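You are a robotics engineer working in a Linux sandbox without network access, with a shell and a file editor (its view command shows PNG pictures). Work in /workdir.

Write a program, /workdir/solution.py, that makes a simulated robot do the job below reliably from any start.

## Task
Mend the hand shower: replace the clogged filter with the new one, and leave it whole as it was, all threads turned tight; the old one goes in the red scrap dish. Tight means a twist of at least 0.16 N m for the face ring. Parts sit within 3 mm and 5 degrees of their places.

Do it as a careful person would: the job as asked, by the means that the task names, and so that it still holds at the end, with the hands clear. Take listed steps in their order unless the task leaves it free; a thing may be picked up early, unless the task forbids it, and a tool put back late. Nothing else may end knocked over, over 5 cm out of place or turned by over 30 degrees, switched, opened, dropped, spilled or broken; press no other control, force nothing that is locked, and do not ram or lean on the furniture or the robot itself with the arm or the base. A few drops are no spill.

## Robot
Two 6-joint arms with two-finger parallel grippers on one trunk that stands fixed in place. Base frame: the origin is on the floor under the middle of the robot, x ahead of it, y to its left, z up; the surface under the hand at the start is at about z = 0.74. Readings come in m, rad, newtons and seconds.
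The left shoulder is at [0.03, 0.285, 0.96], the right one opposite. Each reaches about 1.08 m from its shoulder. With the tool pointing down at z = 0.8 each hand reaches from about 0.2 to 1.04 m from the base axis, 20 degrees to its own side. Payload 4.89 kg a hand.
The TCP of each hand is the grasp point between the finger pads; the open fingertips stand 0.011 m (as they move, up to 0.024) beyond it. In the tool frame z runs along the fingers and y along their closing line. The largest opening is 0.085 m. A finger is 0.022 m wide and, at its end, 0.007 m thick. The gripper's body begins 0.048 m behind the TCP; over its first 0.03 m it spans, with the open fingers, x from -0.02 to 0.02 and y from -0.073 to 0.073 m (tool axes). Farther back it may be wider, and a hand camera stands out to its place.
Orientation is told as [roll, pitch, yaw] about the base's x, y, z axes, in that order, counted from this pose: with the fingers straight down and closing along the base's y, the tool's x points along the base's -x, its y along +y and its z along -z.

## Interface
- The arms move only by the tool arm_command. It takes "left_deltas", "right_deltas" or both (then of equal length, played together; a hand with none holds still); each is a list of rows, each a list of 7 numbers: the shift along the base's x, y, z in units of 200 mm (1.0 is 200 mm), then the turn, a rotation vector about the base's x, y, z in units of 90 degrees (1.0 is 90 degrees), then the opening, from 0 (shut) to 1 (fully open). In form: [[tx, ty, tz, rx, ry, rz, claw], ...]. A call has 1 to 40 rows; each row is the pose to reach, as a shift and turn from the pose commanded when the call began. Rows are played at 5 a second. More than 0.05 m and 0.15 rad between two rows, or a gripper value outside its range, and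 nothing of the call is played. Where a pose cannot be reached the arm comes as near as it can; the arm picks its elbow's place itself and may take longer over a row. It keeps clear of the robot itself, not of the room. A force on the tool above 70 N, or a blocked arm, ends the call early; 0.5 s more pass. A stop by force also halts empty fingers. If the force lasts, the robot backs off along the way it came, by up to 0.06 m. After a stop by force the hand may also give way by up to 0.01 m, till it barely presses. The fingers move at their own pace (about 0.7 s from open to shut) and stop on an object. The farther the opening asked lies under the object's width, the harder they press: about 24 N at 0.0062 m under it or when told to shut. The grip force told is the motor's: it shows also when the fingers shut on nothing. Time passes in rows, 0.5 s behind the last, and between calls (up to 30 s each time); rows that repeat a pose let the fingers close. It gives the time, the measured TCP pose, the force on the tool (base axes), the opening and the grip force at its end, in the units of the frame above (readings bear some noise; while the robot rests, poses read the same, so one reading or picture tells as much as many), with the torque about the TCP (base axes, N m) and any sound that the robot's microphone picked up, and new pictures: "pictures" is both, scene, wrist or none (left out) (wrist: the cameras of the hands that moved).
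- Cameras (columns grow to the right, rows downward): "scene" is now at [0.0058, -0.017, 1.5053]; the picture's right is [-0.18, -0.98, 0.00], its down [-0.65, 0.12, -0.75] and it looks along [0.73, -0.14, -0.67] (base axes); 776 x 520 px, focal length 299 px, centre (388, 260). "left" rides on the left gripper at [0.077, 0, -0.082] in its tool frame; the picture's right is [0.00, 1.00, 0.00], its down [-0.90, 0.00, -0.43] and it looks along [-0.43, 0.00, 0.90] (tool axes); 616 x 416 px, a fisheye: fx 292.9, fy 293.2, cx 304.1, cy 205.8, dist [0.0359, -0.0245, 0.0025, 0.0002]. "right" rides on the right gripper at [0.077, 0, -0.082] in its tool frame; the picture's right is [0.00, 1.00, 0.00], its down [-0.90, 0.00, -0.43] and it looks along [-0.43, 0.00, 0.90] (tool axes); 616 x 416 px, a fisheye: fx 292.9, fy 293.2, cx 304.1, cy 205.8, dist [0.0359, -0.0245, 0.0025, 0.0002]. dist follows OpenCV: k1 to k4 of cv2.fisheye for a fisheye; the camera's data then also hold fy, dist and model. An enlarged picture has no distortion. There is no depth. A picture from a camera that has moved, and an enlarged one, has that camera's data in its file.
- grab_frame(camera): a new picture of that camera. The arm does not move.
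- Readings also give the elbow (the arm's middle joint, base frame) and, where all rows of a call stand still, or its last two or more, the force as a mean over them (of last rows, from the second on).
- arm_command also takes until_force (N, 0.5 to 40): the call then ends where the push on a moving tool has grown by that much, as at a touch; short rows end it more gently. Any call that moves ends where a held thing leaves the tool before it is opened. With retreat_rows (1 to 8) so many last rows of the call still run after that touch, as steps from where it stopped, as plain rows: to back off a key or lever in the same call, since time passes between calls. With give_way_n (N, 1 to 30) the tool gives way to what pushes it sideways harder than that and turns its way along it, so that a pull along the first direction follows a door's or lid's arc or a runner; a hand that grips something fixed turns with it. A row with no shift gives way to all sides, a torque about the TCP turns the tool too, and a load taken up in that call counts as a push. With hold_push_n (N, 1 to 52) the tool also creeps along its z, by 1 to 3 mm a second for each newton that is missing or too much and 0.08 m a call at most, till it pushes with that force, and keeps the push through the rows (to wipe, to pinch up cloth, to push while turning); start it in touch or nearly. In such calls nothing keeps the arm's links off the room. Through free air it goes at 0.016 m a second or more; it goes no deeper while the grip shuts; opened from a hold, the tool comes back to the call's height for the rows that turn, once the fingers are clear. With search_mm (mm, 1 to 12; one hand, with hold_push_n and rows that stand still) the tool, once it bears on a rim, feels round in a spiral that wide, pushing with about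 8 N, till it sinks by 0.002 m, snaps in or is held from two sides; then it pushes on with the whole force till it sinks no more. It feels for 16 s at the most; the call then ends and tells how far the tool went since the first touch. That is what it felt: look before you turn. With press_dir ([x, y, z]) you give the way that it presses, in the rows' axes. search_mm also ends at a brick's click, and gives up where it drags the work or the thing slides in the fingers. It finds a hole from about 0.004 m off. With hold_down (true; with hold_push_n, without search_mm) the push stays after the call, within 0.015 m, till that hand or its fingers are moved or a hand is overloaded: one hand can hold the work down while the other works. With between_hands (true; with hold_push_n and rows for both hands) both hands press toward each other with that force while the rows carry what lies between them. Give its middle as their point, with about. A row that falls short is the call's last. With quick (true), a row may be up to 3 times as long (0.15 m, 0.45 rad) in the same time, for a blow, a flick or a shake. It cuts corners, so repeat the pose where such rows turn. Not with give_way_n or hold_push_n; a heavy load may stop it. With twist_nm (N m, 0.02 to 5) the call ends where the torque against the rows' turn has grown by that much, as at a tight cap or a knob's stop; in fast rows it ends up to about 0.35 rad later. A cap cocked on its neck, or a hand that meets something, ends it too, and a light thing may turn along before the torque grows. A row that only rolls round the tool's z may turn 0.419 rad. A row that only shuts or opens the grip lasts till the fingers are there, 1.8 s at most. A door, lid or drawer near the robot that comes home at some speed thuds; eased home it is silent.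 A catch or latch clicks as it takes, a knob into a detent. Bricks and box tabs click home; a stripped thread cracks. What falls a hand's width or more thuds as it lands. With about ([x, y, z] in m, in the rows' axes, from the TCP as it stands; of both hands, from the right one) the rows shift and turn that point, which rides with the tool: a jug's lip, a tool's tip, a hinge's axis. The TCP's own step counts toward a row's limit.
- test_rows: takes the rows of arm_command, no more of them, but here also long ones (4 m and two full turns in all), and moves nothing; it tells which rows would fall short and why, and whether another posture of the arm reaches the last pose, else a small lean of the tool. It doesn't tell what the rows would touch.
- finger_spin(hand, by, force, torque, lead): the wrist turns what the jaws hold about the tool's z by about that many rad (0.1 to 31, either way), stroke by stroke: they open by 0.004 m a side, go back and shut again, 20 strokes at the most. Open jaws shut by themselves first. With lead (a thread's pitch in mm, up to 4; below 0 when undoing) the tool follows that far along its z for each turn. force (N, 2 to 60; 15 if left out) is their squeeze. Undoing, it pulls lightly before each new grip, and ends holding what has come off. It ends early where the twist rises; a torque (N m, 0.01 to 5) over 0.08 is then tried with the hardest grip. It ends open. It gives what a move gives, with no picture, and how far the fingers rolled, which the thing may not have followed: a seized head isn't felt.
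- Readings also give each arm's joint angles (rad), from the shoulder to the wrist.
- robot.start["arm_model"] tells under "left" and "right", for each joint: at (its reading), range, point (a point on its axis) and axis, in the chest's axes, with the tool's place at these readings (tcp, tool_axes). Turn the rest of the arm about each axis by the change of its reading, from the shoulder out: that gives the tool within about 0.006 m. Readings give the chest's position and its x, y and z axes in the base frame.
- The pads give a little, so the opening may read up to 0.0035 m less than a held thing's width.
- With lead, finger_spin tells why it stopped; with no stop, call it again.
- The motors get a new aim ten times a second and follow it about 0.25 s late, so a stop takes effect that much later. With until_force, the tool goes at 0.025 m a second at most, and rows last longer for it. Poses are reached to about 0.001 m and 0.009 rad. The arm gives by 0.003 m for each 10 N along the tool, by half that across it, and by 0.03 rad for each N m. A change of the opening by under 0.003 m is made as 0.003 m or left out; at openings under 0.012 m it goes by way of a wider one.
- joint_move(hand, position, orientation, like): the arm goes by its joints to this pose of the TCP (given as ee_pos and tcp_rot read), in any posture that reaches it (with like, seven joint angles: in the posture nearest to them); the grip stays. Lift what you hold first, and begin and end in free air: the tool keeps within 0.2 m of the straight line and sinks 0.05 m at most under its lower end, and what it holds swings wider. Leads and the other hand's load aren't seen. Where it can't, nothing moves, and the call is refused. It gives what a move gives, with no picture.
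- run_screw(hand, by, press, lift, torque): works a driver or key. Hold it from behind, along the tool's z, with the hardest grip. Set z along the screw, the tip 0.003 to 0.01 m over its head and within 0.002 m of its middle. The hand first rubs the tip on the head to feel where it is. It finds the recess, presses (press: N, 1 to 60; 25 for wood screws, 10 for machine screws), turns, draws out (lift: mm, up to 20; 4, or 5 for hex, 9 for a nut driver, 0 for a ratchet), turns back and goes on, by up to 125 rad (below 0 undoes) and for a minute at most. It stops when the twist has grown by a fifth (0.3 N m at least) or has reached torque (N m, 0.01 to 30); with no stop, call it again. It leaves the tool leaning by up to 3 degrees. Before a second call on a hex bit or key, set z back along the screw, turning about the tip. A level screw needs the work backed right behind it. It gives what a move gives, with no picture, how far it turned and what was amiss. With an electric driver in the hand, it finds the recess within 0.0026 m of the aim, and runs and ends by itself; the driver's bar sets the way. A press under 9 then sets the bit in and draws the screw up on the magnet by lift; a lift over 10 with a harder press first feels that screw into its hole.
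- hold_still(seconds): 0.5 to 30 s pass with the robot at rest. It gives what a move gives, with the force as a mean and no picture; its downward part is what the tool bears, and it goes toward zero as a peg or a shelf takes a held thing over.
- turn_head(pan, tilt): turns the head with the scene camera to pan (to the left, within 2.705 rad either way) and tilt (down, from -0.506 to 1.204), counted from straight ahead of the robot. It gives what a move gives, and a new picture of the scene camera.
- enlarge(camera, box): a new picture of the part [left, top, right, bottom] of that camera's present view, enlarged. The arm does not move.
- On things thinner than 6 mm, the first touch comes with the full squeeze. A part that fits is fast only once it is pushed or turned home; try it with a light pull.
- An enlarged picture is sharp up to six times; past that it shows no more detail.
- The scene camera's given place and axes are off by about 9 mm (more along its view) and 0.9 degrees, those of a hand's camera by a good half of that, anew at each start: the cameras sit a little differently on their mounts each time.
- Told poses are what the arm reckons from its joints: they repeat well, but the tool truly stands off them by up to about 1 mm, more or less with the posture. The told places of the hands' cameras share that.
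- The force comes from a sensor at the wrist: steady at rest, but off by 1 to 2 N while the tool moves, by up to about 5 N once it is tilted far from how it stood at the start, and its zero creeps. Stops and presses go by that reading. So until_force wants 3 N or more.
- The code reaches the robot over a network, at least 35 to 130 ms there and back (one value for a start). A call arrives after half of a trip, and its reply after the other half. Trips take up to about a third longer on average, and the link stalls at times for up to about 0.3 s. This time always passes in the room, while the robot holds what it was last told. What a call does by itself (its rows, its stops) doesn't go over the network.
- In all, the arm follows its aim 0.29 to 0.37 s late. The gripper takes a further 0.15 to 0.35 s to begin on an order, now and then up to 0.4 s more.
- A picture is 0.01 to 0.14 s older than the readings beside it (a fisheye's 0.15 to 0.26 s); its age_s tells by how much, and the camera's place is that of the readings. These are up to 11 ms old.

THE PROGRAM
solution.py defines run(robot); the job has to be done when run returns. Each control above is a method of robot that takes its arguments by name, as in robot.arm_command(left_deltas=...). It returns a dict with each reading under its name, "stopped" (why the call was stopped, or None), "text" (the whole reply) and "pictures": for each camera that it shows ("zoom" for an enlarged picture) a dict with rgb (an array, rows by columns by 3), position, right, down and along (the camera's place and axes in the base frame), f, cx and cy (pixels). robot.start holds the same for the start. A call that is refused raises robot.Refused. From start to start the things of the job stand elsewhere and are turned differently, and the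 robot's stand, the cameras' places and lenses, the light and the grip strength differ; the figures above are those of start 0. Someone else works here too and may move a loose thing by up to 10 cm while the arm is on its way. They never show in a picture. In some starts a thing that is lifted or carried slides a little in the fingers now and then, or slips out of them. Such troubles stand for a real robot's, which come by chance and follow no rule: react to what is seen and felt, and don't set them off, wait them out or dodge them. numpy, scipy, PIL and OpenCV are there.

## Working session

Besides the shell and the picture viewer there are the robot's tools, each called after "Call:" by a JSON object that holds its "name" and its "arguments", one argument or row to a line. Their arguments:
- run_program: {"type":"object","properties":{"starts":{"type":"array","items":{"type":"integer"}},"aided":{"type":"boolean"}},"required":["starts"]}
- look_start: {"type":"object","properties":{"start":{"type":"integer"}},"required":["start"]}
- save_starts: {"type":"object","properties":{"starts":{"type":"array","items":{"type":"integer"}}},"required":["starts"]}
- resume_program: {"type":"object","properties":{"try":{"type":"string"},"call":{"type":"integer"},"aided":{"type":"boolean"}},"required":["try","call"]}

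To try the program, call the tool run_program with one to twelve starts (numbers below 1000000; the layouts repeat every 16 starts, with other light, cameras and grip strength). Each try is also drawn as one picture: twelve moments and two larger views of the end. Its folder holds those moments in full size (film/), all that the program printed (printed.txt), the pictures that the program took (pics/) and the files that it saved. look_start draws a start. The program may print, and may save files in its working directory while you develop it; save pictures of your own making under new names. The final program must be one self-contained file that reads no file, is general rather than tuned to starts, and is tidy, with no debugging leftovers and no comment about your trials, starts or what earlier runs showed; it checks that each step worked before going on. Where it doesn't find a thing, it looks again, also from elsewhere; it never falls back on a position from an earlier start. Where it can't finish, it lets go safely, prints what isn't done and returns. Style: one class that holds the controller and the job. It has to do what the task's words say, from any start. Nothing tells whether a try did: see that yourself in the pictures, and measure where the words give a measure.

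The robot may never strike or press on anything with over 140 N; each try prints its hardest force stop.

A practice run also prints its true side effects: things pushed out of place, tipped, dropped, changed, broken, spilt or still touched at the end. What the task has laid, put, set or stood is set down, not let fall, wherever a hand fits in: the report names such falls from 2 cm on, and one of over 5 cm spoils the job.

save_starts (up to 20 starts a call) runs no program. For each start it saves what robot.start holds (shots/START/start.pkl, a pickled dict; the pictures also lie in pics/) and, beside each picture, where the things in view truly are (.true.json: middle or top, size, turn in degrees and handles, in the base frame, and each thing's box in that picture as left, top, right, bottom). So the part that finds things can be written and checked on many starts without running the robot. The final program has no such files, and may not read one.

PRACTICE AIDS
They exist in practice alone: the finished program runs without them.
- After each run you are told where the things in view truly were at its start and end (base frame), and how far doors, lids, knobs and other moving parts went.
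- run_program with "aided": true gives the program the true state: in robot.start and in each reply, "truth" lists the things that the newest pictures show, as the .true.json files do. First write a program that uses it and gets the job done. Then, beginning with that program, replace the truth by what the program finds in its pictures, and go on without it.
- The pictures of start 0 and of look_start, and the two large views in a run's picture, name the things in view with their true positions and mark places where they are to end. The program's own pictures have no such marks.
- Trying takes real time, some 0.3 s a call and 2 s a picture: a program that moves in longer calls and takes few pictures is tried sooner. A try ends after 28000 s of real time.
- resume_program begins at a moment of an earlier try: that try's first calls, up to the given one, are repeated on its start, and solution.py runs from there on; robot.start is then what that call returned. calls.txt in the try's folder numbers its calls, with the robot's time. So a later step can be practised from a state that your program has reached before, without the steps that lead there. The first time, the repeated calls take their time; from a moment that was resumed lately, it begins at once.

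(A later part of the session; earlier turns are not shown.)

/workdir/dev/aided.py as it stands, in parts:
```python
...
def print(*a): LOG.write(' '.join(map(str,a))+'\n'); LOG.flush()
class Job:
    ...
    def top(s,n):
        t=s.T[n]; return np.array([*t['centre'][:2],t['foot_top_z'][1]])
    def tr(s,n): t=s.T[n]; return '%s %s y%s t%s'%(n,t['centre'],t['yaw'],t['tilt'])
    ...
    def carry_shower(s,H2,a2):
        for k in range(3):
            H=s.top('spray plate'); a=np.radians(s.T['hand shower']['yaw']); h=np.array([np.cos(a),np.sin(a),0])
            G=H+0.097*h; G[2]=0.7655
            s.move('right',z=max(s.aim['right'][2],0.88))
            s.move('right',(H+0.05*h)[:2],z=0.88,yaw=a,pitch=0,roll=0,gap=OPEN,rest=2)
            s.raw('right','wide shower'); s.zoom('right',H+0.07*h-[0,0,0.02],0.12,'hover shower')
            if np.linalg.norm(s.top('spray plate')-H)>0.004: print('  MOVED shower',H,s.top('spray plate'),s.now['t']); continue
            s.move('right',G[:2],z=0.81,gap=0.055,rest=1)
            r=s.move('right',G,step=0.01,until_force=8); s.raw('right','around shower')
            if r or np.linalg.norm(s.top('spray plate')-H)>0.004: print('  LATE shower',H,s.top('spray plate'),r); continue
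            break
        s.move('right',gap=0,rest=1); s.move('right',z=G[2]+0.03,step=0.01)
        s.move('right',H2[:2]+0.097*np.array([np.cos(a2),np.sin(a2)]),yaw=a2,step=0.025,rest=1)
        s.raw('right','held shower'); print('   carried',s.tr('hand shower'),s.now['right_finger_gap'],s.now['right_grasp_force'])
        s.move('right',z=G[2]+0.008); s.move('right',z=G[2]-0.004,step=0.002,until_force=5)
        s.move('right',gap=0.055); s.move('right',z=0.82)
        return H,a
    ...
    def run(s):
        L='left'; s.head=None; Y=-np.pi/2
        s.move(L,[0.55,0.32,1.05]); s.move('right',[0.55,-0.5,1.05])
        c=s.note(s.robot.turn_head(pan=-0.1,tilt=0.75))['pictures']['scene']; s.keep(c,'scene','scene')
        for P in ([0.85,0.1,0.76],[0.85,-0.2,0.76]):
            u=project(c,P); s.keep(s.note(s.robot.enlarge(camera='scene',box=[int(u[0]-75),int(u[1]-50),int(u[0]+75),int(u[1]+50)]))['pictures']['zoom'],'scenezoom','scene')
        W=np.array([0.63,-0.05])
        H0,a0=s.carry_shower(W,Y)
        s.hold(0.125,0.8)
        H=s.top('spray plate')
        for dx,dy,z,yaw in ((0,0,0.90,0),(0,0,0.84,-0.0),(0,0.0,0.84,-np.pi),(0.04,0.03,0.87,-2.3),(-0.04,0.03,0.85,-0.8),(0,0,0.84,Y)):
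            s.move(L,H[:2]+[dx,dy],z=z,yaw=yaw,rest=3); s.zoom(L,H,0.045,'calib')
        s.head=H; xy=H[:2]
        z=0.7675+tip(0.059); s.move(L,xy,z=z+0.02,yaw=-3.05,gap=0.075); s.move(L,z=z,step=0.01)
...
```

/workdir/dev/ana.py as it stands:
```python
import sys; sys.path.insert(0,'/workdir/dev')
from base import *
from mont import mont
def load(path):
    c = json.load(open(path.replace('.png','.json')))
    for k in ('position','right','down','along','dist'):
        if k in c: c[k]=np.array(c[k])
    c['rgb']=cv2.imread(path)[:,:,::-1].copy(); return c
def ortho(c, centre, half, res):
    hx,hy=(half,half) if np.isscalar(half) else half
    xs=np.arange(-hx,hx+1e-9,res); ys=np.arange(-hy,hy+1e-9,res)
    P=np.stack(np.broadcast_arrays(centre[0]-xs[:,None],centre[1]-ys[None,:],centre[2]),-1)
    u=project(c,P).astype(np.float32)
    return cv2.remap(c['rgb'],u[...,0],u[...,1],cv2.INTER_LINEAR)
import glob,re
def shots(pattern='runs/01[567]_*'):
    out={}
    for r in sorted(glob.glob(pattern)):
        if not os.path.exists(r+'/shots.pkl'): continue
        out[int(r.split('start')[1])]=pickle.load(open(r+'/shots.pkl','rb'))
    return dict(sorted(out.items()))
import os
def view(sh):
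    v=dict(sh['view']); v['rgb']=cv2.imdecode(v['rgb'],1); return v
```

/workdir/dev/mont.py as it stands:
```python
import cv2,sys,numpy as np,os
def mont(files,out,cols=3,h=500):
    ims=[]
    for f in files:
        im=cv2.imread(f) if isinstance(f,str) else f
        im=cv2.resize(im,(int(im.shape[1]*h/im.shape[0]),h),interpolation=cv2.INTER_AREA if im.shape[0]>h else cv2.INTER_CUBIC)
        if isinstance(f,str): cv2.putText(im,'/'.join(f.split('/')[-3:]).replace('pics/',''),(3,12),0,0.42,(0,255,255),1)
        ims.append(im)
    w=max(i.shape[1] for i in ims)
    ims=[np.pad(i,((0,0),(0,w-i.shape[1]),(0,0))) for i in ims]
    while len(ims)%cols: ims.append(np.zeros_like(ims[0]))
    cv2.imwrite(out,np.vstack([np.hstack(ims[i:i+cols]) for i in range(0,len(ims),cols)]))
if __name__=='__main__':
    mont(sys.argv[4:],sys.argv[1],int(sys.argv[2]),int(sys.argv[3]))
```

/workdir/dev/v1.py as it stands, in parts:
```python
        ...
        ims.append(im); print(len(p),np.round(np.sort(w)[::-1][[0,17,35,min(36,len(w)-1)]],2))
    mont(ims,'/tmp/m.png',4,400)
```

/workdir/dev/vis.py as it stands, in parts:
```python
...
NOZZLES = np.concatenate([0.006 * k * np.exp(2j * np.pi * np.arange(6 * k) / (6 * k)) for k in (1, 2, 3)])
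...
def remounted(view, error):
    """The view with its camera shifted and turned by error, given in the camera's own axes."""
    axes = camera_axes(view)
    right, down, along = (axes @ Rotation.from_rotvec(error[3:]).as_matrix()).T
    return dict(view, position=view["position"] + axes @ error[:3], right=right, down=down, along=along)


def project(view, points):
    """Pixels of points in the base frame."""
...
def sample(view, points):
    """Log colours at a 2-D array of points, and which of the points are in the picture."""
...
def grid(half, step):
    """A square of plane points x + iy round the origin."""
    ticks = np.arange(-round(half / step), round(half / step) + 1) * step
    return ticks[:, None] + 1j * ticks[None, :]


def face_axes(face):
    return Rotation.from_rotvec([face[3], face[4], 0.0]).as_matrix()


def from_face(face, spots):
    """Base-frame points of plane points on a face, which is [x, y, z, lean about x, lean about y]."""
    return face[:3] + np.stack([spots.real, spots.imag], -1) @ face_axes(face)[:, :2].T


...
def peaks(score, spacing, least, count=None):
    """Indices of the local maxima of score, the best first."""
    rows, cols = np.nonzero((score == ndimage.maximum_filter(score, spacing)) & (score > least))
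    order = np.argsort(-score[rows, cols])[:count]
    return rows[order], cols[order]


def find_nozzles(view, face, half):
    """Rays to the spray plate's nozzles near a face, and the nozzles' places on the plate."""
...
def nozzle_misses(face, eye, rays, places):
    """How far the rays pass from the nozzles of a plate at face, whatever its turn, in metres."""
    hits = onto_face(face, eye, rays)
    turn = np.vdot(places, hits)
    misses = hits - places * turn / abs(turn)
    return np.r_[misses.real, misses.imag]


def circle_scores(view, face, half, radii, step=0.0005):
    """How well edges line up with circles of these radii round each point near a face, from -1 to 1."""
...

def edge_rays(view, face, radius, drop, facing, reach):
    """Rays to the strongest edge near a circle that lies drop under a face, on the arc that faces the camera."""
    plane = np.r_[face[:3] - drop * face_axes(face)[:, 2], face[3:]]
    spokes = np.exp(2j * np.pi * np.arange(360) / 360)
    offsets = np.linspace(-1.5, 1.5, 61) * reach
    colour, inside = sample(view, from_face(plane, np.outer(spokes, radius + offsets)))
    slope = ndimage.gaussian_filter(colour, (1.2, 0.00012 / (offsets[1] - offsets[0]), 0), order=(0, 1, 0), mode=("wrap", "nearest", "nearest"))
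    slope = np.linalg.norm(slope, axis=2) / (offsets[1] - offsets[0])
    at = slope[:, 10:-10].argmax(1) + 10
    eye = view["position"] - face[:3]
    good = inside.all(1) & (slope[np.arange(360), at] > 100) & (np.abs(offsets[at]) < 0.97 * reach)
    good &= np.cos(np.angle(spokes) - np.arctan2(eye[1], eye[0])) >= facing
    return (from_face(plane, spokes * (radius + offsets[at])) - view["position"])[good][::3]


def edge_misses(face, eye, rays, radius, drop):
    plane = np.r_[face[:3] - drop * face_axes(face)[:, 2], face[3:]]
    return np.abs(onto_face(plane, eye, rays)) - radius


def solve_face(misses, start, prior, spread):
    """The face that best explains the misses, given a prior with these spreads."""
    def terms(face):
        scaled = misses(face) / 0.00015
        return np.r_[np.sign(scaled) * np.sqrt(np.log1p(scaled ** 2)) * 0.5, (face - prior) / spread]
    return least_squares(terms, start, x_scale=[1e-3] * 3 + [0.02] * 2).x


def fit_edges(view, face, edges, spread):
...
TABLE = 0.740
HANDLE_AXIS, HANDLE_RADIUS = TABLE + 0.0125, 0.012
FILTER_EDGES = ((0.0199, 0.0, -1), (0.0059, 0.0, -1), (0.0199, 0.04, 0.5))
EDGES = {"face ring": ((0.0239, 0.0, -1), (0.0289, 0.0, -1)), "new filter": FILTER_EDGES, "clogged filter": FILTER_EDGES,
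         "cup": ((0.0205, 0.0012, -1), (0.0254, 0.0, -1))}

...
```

```bash
cd /workdir && cat >> dev/vis.py <<'E'


def looks_like(view, face, part):
    """Whether the colour of a top face suits the part: only the clogged filter is brown."""
    if "filter" not in part:
        return True
    red, _, blue = np.median(sample(view, from_face(face, np.outer(NOZZLES[6:18], [0.9, 1.3])))[0], axis=(0, 1))
    return (red - blue > 0.5) == (part == "clogged filter")


def find_part(view, part, guesses, half, spread):
    """The part's top face within half of one of the guessed faces, or None; spread tells how sure those are."""
    if part == "spray plate":
        for guess in guesses:
            found = find_nozzles(view, guess, half)
            if found:
                return solve_face(lambda face: nozzle_misses(face, view["position"], *found), guess, guess, spread)
        return None
    radii = [radius for radius, _, facing in EDGES[part] if facing < 0]
    candidates = []
    for guess in guesses:
        spots, scores = circle_scores(view, guess, half, radii)
        at = peaks(scores, 9, 0.35, 4)
        candidates += [(score, np.r_[from_face(guess, spot), guess[3:]]) for score, spot in zip(scores[at], spots[at])]
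    for s0, start in sorted(candidates, key=lambda each: -each[0])[:6]:
        face, _ = fit_edges(view, start, EDGES[part], spread)
        scores = circle_scores(view, face, 0.002, radii)[1]
        DBG[:] = s0, scores.max()
        if scores.max() > 0.5 and looks_like(view, face, part):
            return face
    return None
DBG=[0,0]

def find_dish(view, centre, half):
    """The middle of the red dish, or None."""
    step = 0.002
    spots = grid(half, step)
    rim = np.r_[centre[:2], TABLE + 0.02, 0, 0]
    colour, inside = sample(view, from_face(rim, spots))
    red = inside & (colour[..., 0] - colour[..., 1] > 0.75) & (colour[..., 1] - colour[..., 2] < 0.5)
    labels, count = ndimage.label(ndimage.binary_closing(red, iterations=2))
    if count:
        blob = spots[labels == 1 + np.bincount(labels.ravel())[1:].argmax()]
        middle, sides, _ = cv2.minAreaRect(np.column_stack([blob.real, blob.imag]).astype(np.float32))
        DBG[:]=sides
        if 0.11 < min(sides) and max(sides) < 0.18:
            return rim[:2] + middle
    return None
E
cat > /tmp/d.py <<'E'
import sys; sys.path.insert(0,'/workdir/dev')
from ana import shots, view, pickle, mont
from vis import *
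import vis,time
np.set_printoptions(precision=1, suppress=True, linewidth=160)
S=shots(); CAL=pickle.load(open('dev/cal.pkl','rb'))
DOWN=np.diag([-1.,1,-1])
def tip(g): return np.interp(g,[0,0.024,0.04,0.047,0.059,0.067,0.085],[0.0235,0.0235,0.0222,0.0209,0.0185,0.0166,0.0103])
D={'face ring':0.0135,'spray plate':0.011,'new filter':0.0105,'clogged filter':0.0105}
for n in D:
  out=[]; t0=time.time()
  for s in S:
    for sh in [x for x in S[s] if x['tag']=='held '+n and x['cam']=='left']:
      v=remounted(view(sh),CAL[s]); t=sh['truth'][n]; q=sh['pose']; R=Rotation.from_euler('xyz',q[3:]).as_matrix()@DOWN
      if abs(q[4])>0.02: continue
      c=q[:3]+R[:,2]*(tip(sh['gap'])-D[n])
      G=[np.r_[c+[0,0,dz],(R[:,1]*a)[:2]] for a in (0,) for dz in (0,-0.002,0.002,-0.004,0.004,-0.006,-0.008)]
      f=find_part(v,n,G,0.012,np.array([1,1,0.01,0.05,0.05]))
      if f is None: print('  none',s,n,vis.DBG); continue
      hgt=t['size'][2] if t['tilt']==0 else (0.04 if 'filter' in n else 0.017)
      cen=f[:3]-face_axes(f)[:,2]*hgt/2
      e=np.r_[(cen-t['centre'])*1000,np.degrees(f[3:]),np.degrees(np.hypot(*f[3:]))-t['tilt'],(f[:3]-c)@R*1000,np.array(vis.DBG)*100]; out.append(e)
      if abs(e[:3]).max()>2 or abs(e[5])>1.2 or abs(e[6:9]).max()>3: print('  ',s,n,e)
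  print(n,len(out),'mean',np.mean(out,0),'\n   std',np.std(out,0),'min',np.min(out,0)[-2:],(time.time()-t0)/len(out))
E
time python /tmp/d.py
```

```text
   0 face ring [ 1.3  0.5 -0.1 -0.3 -0.4  0.5  0.4  0.5 -3.  85.1 86.5]
   14 face ring [ 0.2 -0.   0.8  0.5 -0.1  0.5  0.8  0.5 -3.  84.2 85.2]
face ring 57 mean [-0.1 -0.1 -0.3  0.1 -0.1  0.2  0.1  0.  -1.4 80.2 81.1] 
   std [0.8 0.5 0.5 0.2 0.2 0.1 0.6 0.5 1.3 3.6 3.5] min [72.8 73.7] 0.10387930535433586
spray plate 57 mean [-0.   0.2 -0.1  0.6 -0.1  0.6  0.2  0.1  0.2 76.2 76.6] 
   std [0.8 0.6 0.5 0.1 0.2 0.1 0.6 0.5 0.6 0.  0. ] min [76.2 76.6] 0.029271606813397324
   1 new filter [-0.1 -0.5 -2.1  0.1  0.2  0.2 -0.5 -0.4  2.3 77.3 77.9]
   1 new filter [-0.5 -1.6 -3.   1.1  0.1  1.1 -1.7  0.1  2.9 67.3 67.8]
   6 new filter [-0.  -0.7 -1.6 -0.4 -0.1 -0.6 -1.3  0.4  6.5 67.2 67.9]
   8 new filter [ 0.4 -0.2 -1.3  1.2  0.5  1.3 -0.6  0.5  1.1 70.6 69.8]
   9 new filter [ 0.2 -2.4 -1.4  1.   0.4  1.1 -1.8  0.1  1.2 66.6 67.8]
new filter 32 mean [ 0.2 -0.6 -1.4  0.4  0.2  0.5 -0.9  0.1  1.5 71.7 72.4] 
   std [0.7 0.7 0.4 0.6 0.4 0.5 0.6 0.5 1.  5.  4.6] min [64.1 65.5] 0.09707971662282944
   1 clogged filter [-0.7 -4.3 -4.4 -2.2  0.5  2.2 -3.4  0.1  5.2 79.1 76.4]
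   1 clogged filter [-0.5 -2.1 -2.5  0.9  0.2  0.9 -2.2 -0.2  3.3 83.1 84.3]
  none 2 clogged filter [np.float64(0.6745139215234539), np.float64(0.7669218992023165)]
  none 2 clogged filter [np.float64(0.7408556641042587), np.float64(0.818624138516013)]
  none 5 clogged filter [np.float64(0.6265602183160246), np.float64(0.7238402276472733)]
   5 clogged filter [-0.4 -2.8 -2.6 -2.8 -0.2  2.8 -2.2  0.   3.1 82.7 80.3]
   6 clogged filter [ 0.5 -1.1 -2.1  0.7 -0.2  0.7 -0.1  0.1  1.1 78.1 78. ]
   7 clogged filter [-0.1 -1.  -2.4  0.5 -0.2  0.6 -0.7 -0.1  2.7 78.7 78.2]
   7 clogged filter [-0.2 -1.8 -2.2  0.7 -0.2  0.7 -1.3  0.   3.1 82.7 83.2]
   9 clogged filter [ 0.6 -2.  -1.2  0.8 -0.   0.8 -2.4  0.3  1.9 83.6 82.3]
   10 clogged filter [-1.1 -1.1 -2.2  0.6  0.   0.6 -2.3 -0.8  2.2 84.2 84.8]
   11 clogged filter [ 1.3 -2.6 -2.7 -1.2  0.4  1.3 -2.   0.8  3.4 80.5 80.2]
  none 12 clogged filter [np.float64(0.6353895319239073), np.float64(0.7572541262374636)]
  none 12 clogged filter [np.float64(0.7204637060437016), np.float64(0.8420130646808168)]
   13 clogged filter [ 0.9 -0.8 -2.3  0.8  0.   0.8 -1.9  0.6  2.6 84.  83.4]
  none 14 clogged filter [np.float64(0.6501430301891201), np.float64(0.7539545922329858)]
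  none 14 clogged filter [np.float64(0.7248661723400514), np.float64(0.8261771491556256)]
   15 clogged filter [-0.8 -0.4 -2.1  0.4  0.2  0.5 -0.7 -0.1  1.9 81.  80. ]
  none 16 clogged filter [np.float64(0.6164888263616713), np.float64(0.6136255611563592)]
  none 16 clogged filter [np.float64(0.7097872428948313), np.float64(0.6342281127317809)]
clogged filter 29 mean [ 0.  -1.1 -1.8  0.4  0.   0.9 -1.3  0.2  2.1 81.3 80.9] 
   std [0.7 0.9 0.7 0.9 0.2 0.5 0.9 0.5 0.8 2.3 2.7] min [76.3 76.2] 0.23342893041413407
real	0m18.397s
user	0m18.234s
sys	0m0.348s
```

```bash
cd /workdir && python - <<'E'
s=open('dev/vis.py').read()
s=s.replace('''    slope = ndimage.gaussian_filter(colour, (1.2''','''    colour = np.exp(GAM*(colour - colour.mean((1, 2), keepdims=True)))/GAM
    slope = ndimage.gaussian_filter(colour, (1.2''').replace('DBG=[0,0]','DBG=[0,0]; GAM=1.0').replace('red - blue > 0.5','red - blue > 0.28')
open('dev/vis.py','w').write(s)
E
python /tmp/d.py | grep -v '^   [0-9]'
cat > /tmp/e.py <<'E'
import sys; sys.path.insert(0,'/workdir/dev')
from ana import shots, view, pickle, mont
from vis import *
S=shots(); CAL=pickle.load(open('dev/cal.pkl','rb')); ims=[]
for s in S:
    line=''
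    for cam,tag,n in (('left','calib','spray plate'),('left','hover new filter','new filter'),('left','held new filter','new filter'),('left','hover clogged filter','clogged filter'),('left','held clogged filter','clogged filter'),('right','hover shower','spray plate'),('right','hover clogged filter','clogged filter'),('scene','scenezoom','spray plate')):
        sh=[x for x in S[s] if x['tag']==tag and x['cam']==cam]
        if not sh: continue
        sh=sh[-1]; v=view(sh); v=remounted(v,CAL[s]) if cam=='left' else v; t=sh['truth'][n]; face=np.r_[t['centre'][:2],t['foot_top_z'][1],0,0]
        if cam=='scene': face=find_part(v,n,[face],0.04,np.array([1,1,1e-5,1e-5,1e-5]))
        c=np.median(sample(v,from_face(face,np.outer(NOZZLES[6:18],[0.8,1.25])))[0],axis=(0,1)); line+=' %s %.2f'%(n[:3],c[0]-c[2])
    print(s,line)
for s in (1,5,9,11):
    sh=[x for x in S[s] if x['tag']=='held clogged filter'][1]; v=remounted(view(sh),CAL[s]); t=sh['truth']['clogged filter']
    face=np.r_[t['centre'][:2],t['foot_top_z'][1],0,0]; f=find_part(v,'clogged filter',[face],0.01,np.array([1,1,.01,.05,.05]))
    im=cv2.resize(np.clip(v['rgb'][:,:,::-1]*1.8,0,255).astype(np.uint8),None,fx=2,fy=2,interpolation=cv2.INTER_CUBIC)
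    for e in FILTER_EDGES:
        for u in project(v,v['position']+edge_rays(v,f,*e,0.0005)): cv2.circle(im,tuple(np.round(u*2+0.5).astype(int)),1,(0,255,0),-1)
    ims.append(im[:1100,260:1000])
mont(ims,'/tmp/m.png',4,700)
E
python /tmp/e.py
```

```text
face ring 57 mean [-0.1 -0.  -0.2  0.1 -0.1  0.2  0.2  0.  -1.5 80.2 81.2] 
   std [0.8 0.5 0.5 0.1 0.2 0.1 0.6 0.5 1.3 3.6 3.5] min [72.8 73.9] 0.09802914084049694
spray plate 57 mean [-0.   0.2 -0.1  0.6 -0.1  0.6  0.2  0.1  0.2 76.2 76.8] 
   std [0.8 0.6 0.5 0.1 0.2 0.1 0.6 0.5 0.6 0.  0. ] min [76.2 76.8] 0.029892273116530033
new filter 32 mean [ 0.2 -0.7 -1.4  0.4  0.2  0.5 -0.9  0.   1.5 71.7 72.4] 
   std [0.7 0.7 0.4 0.6 0.4 0.5 0.6 0.5 1.  5.  4.6] min [64.1 64.8] 0.09507695585489273
clogged filter 38 mean [-0.1 -0.8 -1.5  0.7 -0.   0.8 -1.1  0.1  1.8 81.  80.7] 
   std [0.7 0.8 0.7 0.5 0.2 0.3 0.8 0.5 0.7 2.4 2.6] min [76.3 76.3] 0.09167356240121942
0  spr 0.07 new 0.07 new 0.07 clo 0.65 clo 0.57 spr 0.10 clo 0.74 spr 0.13
1  spr 0.11 new 0.11 new 0.12 clo 0.72 clo 0.65 spr 0.17 clo 0.81 spr 0.11
2  spr -0.02 new -0.03 new -0.02 clo 0.56 clo 0.49 spr 0.01 clo 0.64 spr -0.04
3  spr 0.08 new 0.06 new 0.07 clo 0.65 clo 0.58 spr 0.13 clo 0.74 spr 0.05
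4  spr 0.07 new 0.06 new 0.07 clo 0.62 clo 0.57 spr 0.04 clo 0.64 spr 0.11
5  spr 0.01 new 0.00 new 0.01 clo 0.61 clo 0.52 spr 0.07 clo 0.68 spr 0.05
6  spr 0.06 new 0.05 new 0.05 clo 0.62 clo 0.54 spr 0.06 clo 0.68 spr 0.07
7  spr 0.08 new 0.08 new 0.10 clo 0.70 clo 0.61 spr 0.10 clo 0.76 spr 0.32
8  spr 0.07 new 0.05 new 0.06 clo 0.63 clo 0.57 spr 0.12 clo 0.73 spr 0.06
9  spr 0.07 new 0.06 new 0.06 clo 0.66 clo 0.57 spr 0.03 clo 0.65 spr 0.02
10  spr 0.07 new 0.07 new 0.05 clo 0.65 clo 0.53 spr 0.06 clo 0.68 spr 0.03
11  spr 0.10 new 0.09 new 0.09 clo 0.66 clo 0.59 spr 0.06 clo 0.66 spr 0.06
12  spr 0.02 new -0.00 new 0.01 clo 0.58 clo 0.49 spr 0.08 clo 0.70 spr 0.12
13  spr 0.06 new 0.05 new 0.06 clo 0.68 clo 0.53 spr 0.04 clo 0.65 spr 0.06
14  spr -0.00 new -0.01 new -0.01 clo 0.55 clo 0.46 spr 0.07 clo 0.68 spr 0.02
15  spr 0.13 new 0.10 new 0.12 clo 0.69 clo 0.60 spr 0.12 clo 0.75 spr 0.09
16  spr -0.01 new -0.01 new -0.03 clo 0.57 clo 0.43 spr -0.05 clo 0.56 spr 0.01
17  spr 0.13 new 0.12 new 0.12 clo 0.69 clo 0.61 spr -0.08 clo 0.53 spr 0.03
18  spr 0.09 new 0.07 new 0.08 clo 0.64 clo 0.58 spr 0.20 clo 0.79 spr 0.06
```

View /tmp/m.png

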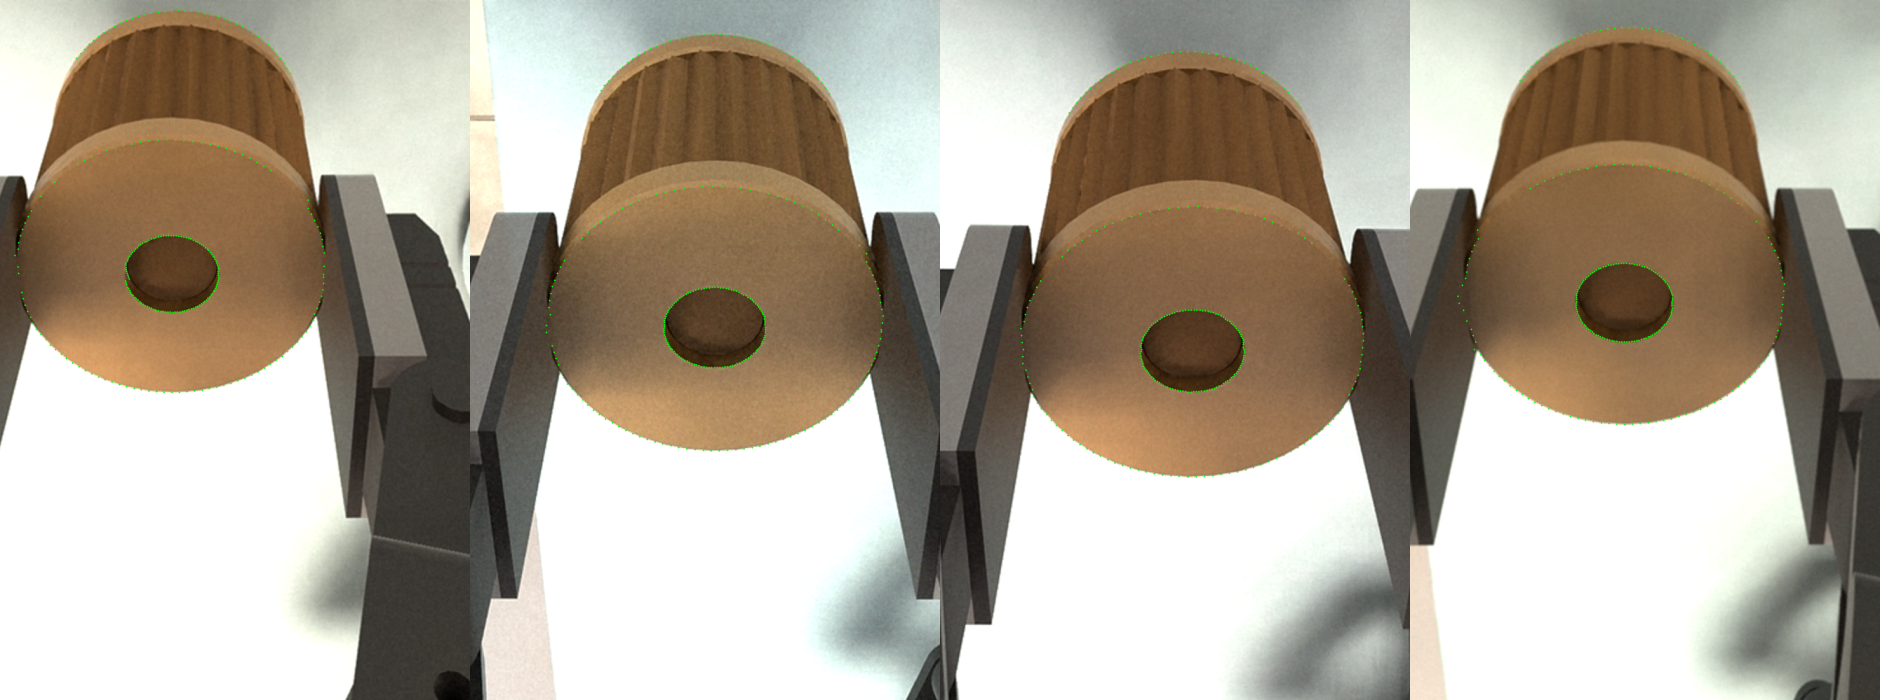

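```bash
cd /workdir && python - <<'E'
s=open('dev/vis.py').read()
s=s.replace('''    good &= np.cos(np.angle(spokes) - np.arctan2(eye[1], eye[0])) >= facing
''','''    side = np.degrees(np.abs(np.angle(spokes / complex(*eye[:2]))))
    good &= (arc[0] <= side) & (side <= arc[1])
''').replace('radius, drop, facing, reach','radius, drop, arc, reach').replace('0.0, -1)','0.0, (0, 180))').replace('0.0012, -1)','0.0012, (0, 180))').replace('0.04, 0.5)','0.04, (0, 60))')
s=s.replace('''    radii = [radius for radius, _, facing in EDGES[part] if facing < 0]
''','''    radii = [radius for radius, _, _ in EDGES[part][:2]]
''')
open('dev/vis.py','w').write(s)
E
cat > /tmp/e.py <<'E'
import sys; sys.path.insert(0,'/workdir/dev')
from ana import shots, view, pickle, mont
from vis import *
np.set_printoptions(precision=2, suppress=True, linewidth=160)
S=shots(); CAL=pickle.load(open('dev/cal.pkl','rb')); obs=[]
E=[(0.0197,0,(120,180)),(0.0059,0,(0,180)),(0.02,0.0005,(70,110)),(0.02,0.0022,(0,55)),(0.02,0.04,(0,55))]
for s in S:
  for sh in S[s]:
    if sh['cam']=='left' and sh['tag'] in ('held new filter','held clogged filter','hover new filter') and abs(sh['pose'][4])<0.02:
      n=sh['tag'].split(' ',1)[1]; v=remounted(view(sh),CAL[s]); t=sh['truth'][n]
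      if t['tilt']: continue
      face=np.r_[t['centre'][:2],t['foot_top_z'][1],0,0]; f=find_part(v,n,[face],0.01,np.array([1,1,1e-4,.003,.003]))
      if f is None or abs(f[0]-face[0])>0.004: continue
      found=[edge_rays(v,f,*e,0.0007) for e in E]
      if min(len(x) for x in found)>8: obs.append((sh['tag'],v['position'],found,f,face[2]))
print(len(obs))
def poses(sh):
    out=[];res=[]
    for tag,eye,found,f,z in obs:
        m=lambda q: np.concatenate([edge_misses(q,eye,r,*e) for r,e in zip(found,sh)])
        g=solve_face(m,f,f,np.array([1,1,1,1,1.])); out.append(np.r_[(g[2]-z)*1000,np.degrees(g[3:])]); res.append([np.median(edge_misses(g,eye,r,*e))*1000 for r,e in zip(found,sh)])
    return np.array(out),np.array(res)
tags=np.array([o[0] for o in obs])
for sh in ([(0.0197,0),(0.0059,0),(0.02,0.0005),(0.02,0.0022),(0.02,0.04)],[(0.0194,0),(0.0059,0),(0.0198,0.0005),(0.02,0.0025),(0.0198,0.0395)],[(0.0195,0),(0.0059,0),(0.0198,0.0005),(0.0199,0.0025),(0.0199,0.0395)],[(0.0196,0),(0.0059,0),(0.0198,0.0005),(0.0199,0.002),(0.0199,0.0394)]):
    o,r=poses(sh); print(sh)
    for t in sorted(set(tags)): print('  ',t,o[tags==t].mean(0),o[tags==t].std(0),r[tags==t].mean(0))
E
python /tmp/e.py
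```

```text
49
[(0.0197, 0), (0.0059, 0), (0.02, 0.0005), (0.02, 0.0022), (0.02, 0.04)]
   held clogged filter [-1.04 -0.    0.02] [0.49 0.09 0.15] [-0.05  0.08 -0.32  0.57 -0.  ]
   held new filter [-1.3   0.13  0.42] [0.41 0.21 0.15] [-0.07  0.06 -0.28  0.69  0.  ]
   hover new filter [-0.68 -0.14 -0.15] [0.5  0.15 0.11] [-0.03  0.05  0.01 -0.42 -0.  ]
[(0.0194, 0), (0.0059, 0), (0.0198, 0.0005), (0.02, 0.0025), (0.0198, 0.0395)]
   held clogged filter [0.04 0.02 0.02] [0.47 0.09 0.15] [-0.    0.01 -0.35  0.23  0.  ]
   held new filter [-0.22  0.18  0.42] [0.45 0.2  0.16] [ 0.01  0.   -0.29  0.37  0.  ]
   hover new filter [ 0.86 -0.14 -0.13] [0.5  0.14 0.11] [ 0.03 -0.02 -0.01 -0.7   0.01]
[(0.0195, 0), (0.0059, 0), (0.0198, 0.0005), (0.0199, 0.0025), (0.0199, 0.0395)]
   held clogged filter [-0.28  0.05  0.02] [0.47 0.09 0.15] [-0.02  0.03 -0.28  0.4   0.  ]
   held new filter [-0.55  0.2   0.42] [0.44 0.2  0.16] [-0.02  0.02 -0.23  0.54  0.  ]
   hover new filter [ 0.47 -0.16 -0.15] [0.5  0.15 0.12] [-0.01 -0.    0.05 -0.55 -0.  ]
[(0.0196, 0), (0.0059, 0), (0.0198, 0.0005), (0.0199, 0.002), (0.0199, 0.0394)]
   held clogged filter [-0.43  0.21  0.02] [0.48 0.08 0.15] [-0.03  0.05 -0.25  0.65 -0.  ]
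   held new filter [-0.71  0.37  0.42] [0.43 0.2  0.16] [-0.04  0.04 -0.19  0.78  0.  ]
   hover new filter [ 0.18 -0.05 -0.05] [0.49 0.14 0.09] [-0.03  0.02  0.09 -0.39 -0.01]
```

```bash
cd /workdir && ls runs/017_start9 runs/017_start9/pics | head -20; head -c 900 runs/017_start9/calls.txt; python - <<'E'
s=open('dev/vis.py').read()
s=s.replace('FILTER_EDGES = ((0.0199, 0.0, (0, 180)), (0.0059, 0.0, (0, 180)), (0.0199, 0.04, (0, 60)))','FILTER_EDGES = ((0.0196, 0.0, (0, 180)), (0.0059, 0.0, (0, 180)), (0.0198, 0.0395, (0, 55)))').replace('> 0.28','> 0.37')
a=s.index('def find_dish')
s=s[:a]+'''def find_dish(view, centre, half):
    """The middle of the red dish and the free radius round it, or None."""
    step = 0.002
    spots = grid(half + 0.07, step)
    colour, inside = sample(view, from_face(np.r_[centre[:2], TABLE + 0.022, 0, 0], spots))
    red = ndimage.binary_opening(inside & (colour[..., 0] - colour[..., 1] > 0.7), iterations=2)
    if red.sum() < 500:
        return None
    hull = cv2.fillConvexPoly(np.zeros(red.shape, np.uint8), cv2.convexHull(cv2.findNonZero(red.astype(np.uint8))), 1)
    room = ndimage.distance_transform_edt(np.pad(hull, 1))[1:-1, 1:-1] * step
    middle = spots[room > room.max() - step].mean()
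    return (centre[:2] + [middle.real, middle.imag], room.max()) if 0.04 < room.max() < 0.08 else None
'''
open('dev/vis.py','w').write(s)
E
cat > /tmp/e.py <<'E'
import sys; sys.path.insert(0,'/workdir/dev')
from ana import shots, view, pickle, mont
from vis import *
import vis,time
np.set_printoptions(precision=1, suppress=True, linewidth=160)
S=shots(); CAL=pickle.load(open('dev/cal.pkl','rb')); 
FIX=np.array([1,1,1e-5,1e-4,1e-4])
for s in S:
    line=str(s); T=S[s][0]['truth']; t0=time.time()
    v=view(S[s][1]); f=find_part(v,'new filter',[np.array([0.85,0.1,0.783,0,0])],0.16,FIX)
    line+=' nf %s %s'%(None if f is None else (f[:2]-T['new filter']['centre'][:2])*1000,np.round(vis.DBG,2)*100)
    for n,z in (('face ring',0.757),('clogged filter',0.78),('cup',0.776)):
        for k,y in ((1,0.1),(2,-0.2)):
            g=find_part(view(S[s][k]),n,[np.array([0.85,y,z,0,0])],0.16,FIX)
            if g is not None: line+=' FALSE %s %s'%(n,np.round(vis.DBG,2)*100)
    D=np.array(T['red scrap dish']['centre'])
    for sh in [S[s][0]]+[x for x in S[s] if x['tag'] in('dish','end')]:
        d=find_dish(view(sh),D+[0.02,0.02,0],0.16); line+=' %s %s'%(sh['tag'],None if d is None else np.r_[d[0]-D[:2],d[1]]*1000)
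    for sh in [[x for x in S[s] if x['tag']=='calib'][-1]]+[x for x in S[s] if x['tag']=='closed']:
        v=remounted(view(sh),CAL[s]); c=sh['truth']['face ring']['centre'][:2]
        p=find_part(v,'spray plate',[np.r_[c,0.7925,0,0]],0.02,np.array([1,1,.01,.05,.05]))
        g=find_part(v,'face ring',[np.r_[c,z,0,0] for z in (0.783,0.786,0.789)],0.02,np.array([1,1,.01,.05,.05]))
        line+=' ring %s %d'%(None if g is None else (g-p)[:3]*1000,vis.DBG[1]*100)
    print(line)
E
time python /tmp/e.py
```

```text
runs/017_start9:
calls.txt
film
film.png
log.txt
pics
printed.txt
shots.pkl
solution.py

runs/017_start9/pics:
000_left.json
000_left.png
000_right.json
000_right.png
000_scene.json
000_scene.png
003_scene.json
003_scene.png
004_zoom.json
1 2.1 s arm_command
2 3.2 s arm_command
3 4.3 s turn_head
4 4.4 s enlarge
5 4.4 s enlarge
6 5.3 s arm_command
7 8.7 s arm_command
8 8.8 s grab_frame
9 8.8 s enlarge
10 10.3 s arm_command
11 12.8 s arm_command
12 12.8 s grab_frame
13 14.6 s arm_command
14 16.0 s arm_command
15 18.3 s arm_command
16 18.4 s grab_frame
17 19.3 s arm_command
18 21.4 s arm_command
19 22.9 s arm_command
20 23.9 s arm_command
21 25.0 s arm_command
22 25.9 s arm_command
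23 27.8 s arm_command
24 29.7 s arm_command
25 31.4 s arm_command
26 34.9 s arm_command
27 34.9 s enlarge
28 36.6 s arm_command
29 36.7 s enlarge
30 41.6 s arm_command
31 43.3 s arm_command
32 43.3 s enlarge
33 46.0 s arm_command
34 46.1 s enlarge
35 49.6 s arm_command
36 49.6 s enlarge
37 52.1 s arm_command
38 52.2 s enlarge
39 55.1 s arm_command
40 56.4 s arm_command
41 58.3 s arm_command
42 59.6 s arm_command
43 64.9 s arm_command
44 66.3 s arm0 nf [40.8 -9.9] [59. 59.] FALSE cup [57. 57.] scene [ 31.4 -17.4  70.5] dish [-25.7  -1.7  56.3] ring [ 0.6  0.2 -9.4] 61 ring [-0.4  0.4 -8.9] 61Traceback (most recent call last):
  File "/tmp/e.py", line 16, in <module>
    D=np.array(T['red scrap dish']['centre'])
               ~^^^^^^^^^^^^^^^^^^
KeyError: 'red scrap dish'

real	0m4.307s
user	0m3.573s
sys	0m0.845s
```

```bash
cd /workdir && sed -i "s/D=np.array(T\['red scrap dish'\]\['centre'\])/D=np.array([x['truth']['red scrap dish']['centre'] for x in S[s] if 'red scrap dish' in x['truth']][0]); line+=str('red scrap dish' in T)/" /tmp/e.py && python /tmp/e.py; python -c "
import sys; sys.path.insert(0,'dev')
from ana import *
S=shots()
ims=[view(S[s][0])['rgb'][60:380,100:700,::-1].copy() for s in (1,4,6,11)]
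mont(ims,'/tmp/m.png',2,400)
"
```

```text
0 nf [40.8 -9.9] [59. 59.] FALSE cup [57. 57.]True scene [ 31.4 -17.4  70.5] dish [-25.7  -1.7  56.3] ring [ 0.6  0.2 -9.4] 61 ring [-0.4  0.4 -8.9] 61
1 nf [  3.7 -17.1] [69. 69.] FALSE cup [52. 53.]False scene [  1.2 -20.8  70. ] dish [ 4.9 12.9 50.9] end [-8.2  0.3 64.8] ring [ 0.1  0.5 -8.9] 59 ring [ 0.6 -0.2 -9.4] 56
2 nf [27.4  1.1] [60. 60.] FALSE cup [54. 55.]True scene [ 31.4 -10.6  70. ] dish [ 38.  -15.1  56. ] end [ 8.   1.4 71.4] ring [ 0.   0.5 -8.9] 61 ring [-0.1  1.1 -8.9] 55
3 nf [17.9  2.4] [70. 71.] FALSE cup [53. 54.]True scene [-4.5  7.  62.6] dish [10.  -8.3 58.3] end [ 4.  -3.3 65.1] ring [ 0.3  0.4 -9.1] 62 ring [-0.5  0.3 -9.1] 61
4 nf [ 23.5 -21.9] [78. 78.] FALSE cup [52. 52.]True scene [ 18.2 -21.4  65.3] dish [-0.8 -4.9 61.7] end [-6.6 -2.8 65.3] ring [ 0.1  0.3 -9.3] 61 ring [ 0.5  0.7 -9.3] 61
5 nf [-27.8   7.8] [81. 81.] FALSE face ring [51. 50.] FALSE cup [51. 51.]True scene [-32.9  21.3  67.1] dish [22.3  3.  50. ] end [ 5.  -3.6 65.1] ring [ 0.1  0.3 -9.3] 62 ring [-0.3  0.1 -8.9] 58
6 nf [32.   3.6] [63. 63.] FALSE cup [63. 63.]True scene [21.4  0.6 65.1] dish [ 1.5  2.4 62.6] end [-3.8  3.8 65.8] ring [ 0.2  0.5 -9. ] 60 ring [ 0.1 -0.2 -9. ] 55
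7 nf [14.   4.7] [76. 77.] FALSE face ring [53. 54.] FALSE cup [53. 53.]True scene [ 5.9 10.4 63.9] dish [ 5.9 -2.8 59.9] end [-1.6  1.1 65.8] ring [ 0.7  0.2 -9.3] 59 ring [-0.1  0.6 -9.1] 60
8 nf [-7.5  6. ] [78. 78.] FALSE face ring [52. 52.]True scene [-14.1  15.7  63.2] dish [-6.3  2.6 54.9] end [-4.   3.3 63.2] ring [ 0.1  0.4 -9.1] 59 ring [ 0.5  0.6 -9.2] 60
9 nf [-12.9   7.1] [68. 68.] FALSE face ring [57. 57.] FALSE cup [52. 52.]True scene [-26.7  17.7  66. ] dish [-0.2 13.2 48.7] end [-3.8  1.8 62. ] ring [ 0.6  0.3 -9.3] 60 ring [ 0.4  0.4 -9.4] 60
10 nf [33.7 -2.1] [55. 55.] FALSE cup [53. 53.]False scene [ 22.7 -12.7  67.9] dish [14.3  0.6 59.1] end [-3.  1. 70.] ring [ 0.1  0.4 -9.2] 62 ring [ 0.   1.1 -9. ] 62
11 nf [25.1 -0.3] [59. 59.] FALSE cup [52. 52.]False scene [17.5  4.  62.8] dish [13.7  3.9 56.6] end [-2.7 -2.  68.1] ring [ 0.1  0.4 -9. ] 63 ring [-0.4  0.6 -8.8] 65
12 nf [25.6 -5.3] [57. 57.] FALSE cup [53. 54.]True scene [ 28. -16.  68.] dish [-1.7  2.4 51. ] end [ 0.2  1.8 62.5] ring [ 0.1  0.4 -9.1] 61 ring [ 0.7  0.4 -9.2] 61
13 nf [ 9. -2.] [70. 70.] FALSE cup [57. 57.]True scene [ 6. -4. 68.] dish [10.3  2.  48.1] end [ 4. -7. 62.] ring [ 0.2  0.4 -9.2] 62 ring [ 0.5  0.4 -9.2] 61
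14 nf [-6.6 10.9] [75. 76.] FALSE cup [53. 52.]True scene [-2.9 10.7 68.4] dish [ 5.1  9.1 48.7] end [-6.  -0.7 63.9] ring [ 0.1  0.3 -9.2] 60 ring [ 0.   0.2 -9.1] 60
15 nf [-0.2  4.9] [77. 78.] FALSE cup [52. 52.]True scene [ 4.7 14.2 62.8] dish [ 4.  -2.9 59.4] end [ 3.3  0.9 63.9] ring [ 0.   0.4 -9.2] 63 ring [ 0.5  0.1 -9. ] 60
16 nf [ -4.9 -13.1] [65. 65.] FALSE face ring [52. 52.] FALSE cup [54. 54.]False scene [  7.8 -14.2  69.4] dish [16.6  5.2 49.2] end [ 1.3  0.  65.5] ring [ 0.6  0.3 -9.4] 62 ring [ 0.4  0.5 -9.4] 62
17 nf [-21.  -27.7] [74. 74.] FALSE face ring [56. 55.]False scene [-22. -20.  68.] dish [-13.8   1.9  50.2] ring [ 0.1  0.3 -9.3] 61 ring [ 0.1  0.2 -9. ] 59
18 nf [ 14.3 -12.5] [76. 76.] FALSE cup [52. 52.]True scene [  5.4 -13.9  68.1] dish [-6.1  7.9 49.5] end [-8.2 -3.7 63.2] ring [ 0.1  0.4 -9.1] 60 ring [-0.3  0.2 -8.8] 57
```

View /tmp/m.png

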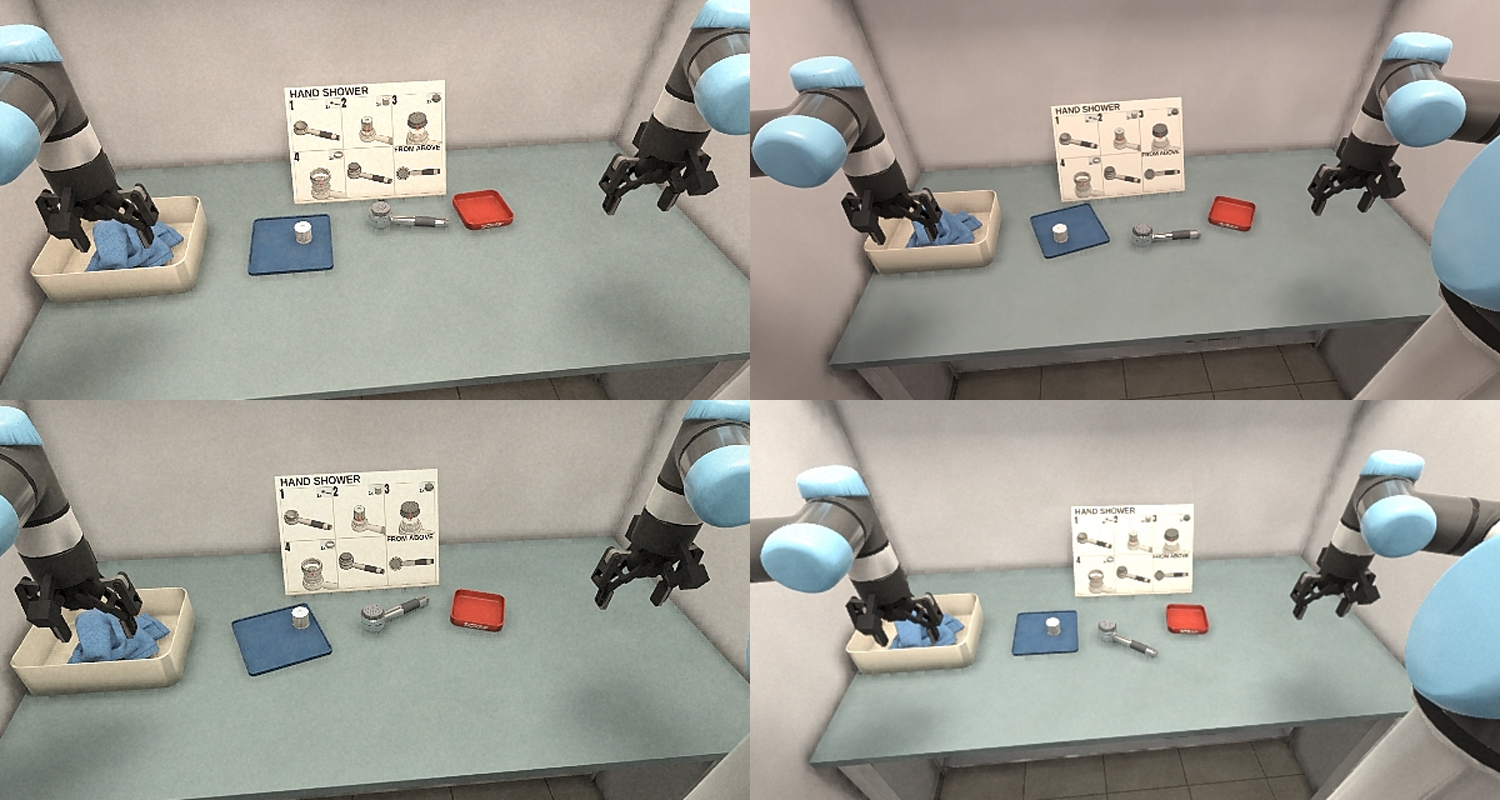

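```bash
cd /workdir && grep -h '!' runs/017_start9/log.txt | cut -c1-260 | sort -k4 | awk '{ $2=""; print }' | sed 's/[0-9.]\+/N/g' | sort | uniq -c | sort -rn | head; grep -h 'seat face\|seat spray\|seat new\|push' runs/01[567]*/log.txt | cut -c1-110 | paste - - - - | sed 's/  */ /g' | cut -c1-210
```

```text
 seat new filter 24.9	 push 24.4:2.6 22.5:4.1 21.3:8.3 19.3:10.8 17.1:11.9 13.7:11.9 11.1:12.0 8.0:11.8 4.9:11.9 1.6:11.4 -0.0:15.	 seat spray plate 1.4	 seat face ring 4.6
 seat new filter 0.5	 push 0.5:5.6 0.4:13.1 0.4:18.2 0.4:22.7	 seat spray plate 0.1	 seat face ring -0.1
 seat new filter -0.3	 push -0.4:7.0 -0.3:13.2 -0.4:18.0 -0.6:24.0	 seat spray plate 0.4	 seat face ring 5.7
 seat new filter -0.0	 push -0.1:6.7 -0.1:11.6 -0.1:19.6 -0.2:26.4	 seat spray plate 0.1	 seat face ring 5.6
 seat new filter 0.6	 push 0.5:5.7 0.5:11.6 0.4:18.1 -0.8:21.2	 seat spray plate -0.3	 seat face ring -0.0
 seat new filter 0.3	 push 0.3:8.4 0.3:14.8 0.2:21.0	 seat spray plate 0.1	 seat face ring 4.7
 seat new filter 0.2	 push 0.2:7.4 0.2:14.2 -0.0:19.9 -0.0:24.3	 seat spray plate 0.1	 seat face ring 0.3
 seat new filter 0.7	 push 0.6:7.2 0.6:12.9 0.5:18.6 0.3:24.2	 seat spray plate 0.0	 seat face ring 0.2
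 seat new filter -0.0	 push -0.0:7.0 -0.1:12.3 -0.4:18.9 -0.8:23.5	 seat spray plate 0.0	 seat face ring 5.8
 seat new filter 21.4	 push 21.2:3.3 19.0:5.4 17.2:6.6 14.0:7.2 10.5:6.0 7.7:6.7 4.6:7.0 1.5:6.4 -0.1:8.0 -0.2:16.4 -0.4:21.7	 seat spray plate 0.5	 seat face ring -0.5
 seat new filter -0.7	 push -0.7:7.5 -0.7:14.7 -0.8:19.5 -0.9:25.7	 seat spray plate 0.0	 seat face ring -1.1
 seat new filter 21.7	 push 21.5:4.4 19.6:6.7 17.3:7.7 14.4:8.6 11.7:8.9 8.4:9.4 5.7:8.7 2.4:8.8 -0.1:11.0 -0.2:18.3 -0.2:22.2	 seat spray plate 0.4	 seat face ring 0.3
```

```bash
cd /workdir && grep -rhoE "stop(ped)? [^|]{0,260}" runs/*/printed.txt runs/*/log.txt | grep -v "stop None" | sed 's/[0-9.]\+/N/g' | cut -c1-260 | sort | uniq -c | sort -rn | head -12; tail -3 runs/017_start9/printed.txt | cut -c1-600
```

```text
      7 stop stopped in row N (left hand): the force on the tool changed by as much as was asked; the commanded pose now lies on the row's line, as far along as the tool got ["left joints allow a turn about the tool's z of: [N, -N]", "stopped in row N (left hand)
      5 stopped in row N (left hand): the force on the tool changed by as much as was asked; the commanded pose now lies on the row's line, as far along as t
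      3 stopped in row N (left hand): the force on the tool changed by as much as was asked; the commanded pose now lies on the row's line, as far along as th
      2 stopped in row N (right hand): the held thing left the tool; the commanded pose is now the measured one
      2 stopped in row N (right hand): the force on the tool changed by as much as was asked; the commanded pose now lies on the row's line, as far along as the tool got N [ N -N  N -N   N  -N  ]
      2 stopped in row N (right hand): the force on the tool changed by as much as was asked; the commanded pose now lies on the row's line, as far along as the tool got N [ N -N  N  N   N  -N ]
      1 stopped in row N (right hand): the force on the tool changed by as much as was asked; the commanded pose now lies on the row's line, as far along as the tool got N [ N -N  N -N   N  -N ]
      1 stopped in row N (right hand): the force on the tool changed by as much as was asked; the commanded pose now lies on the row's line, as far along as the tool got N [ N -N  N   N      N  -N ]
      1 stopped in row N (left hand): the torque grew by the amount asked; the commanded pose is now the measured one
```

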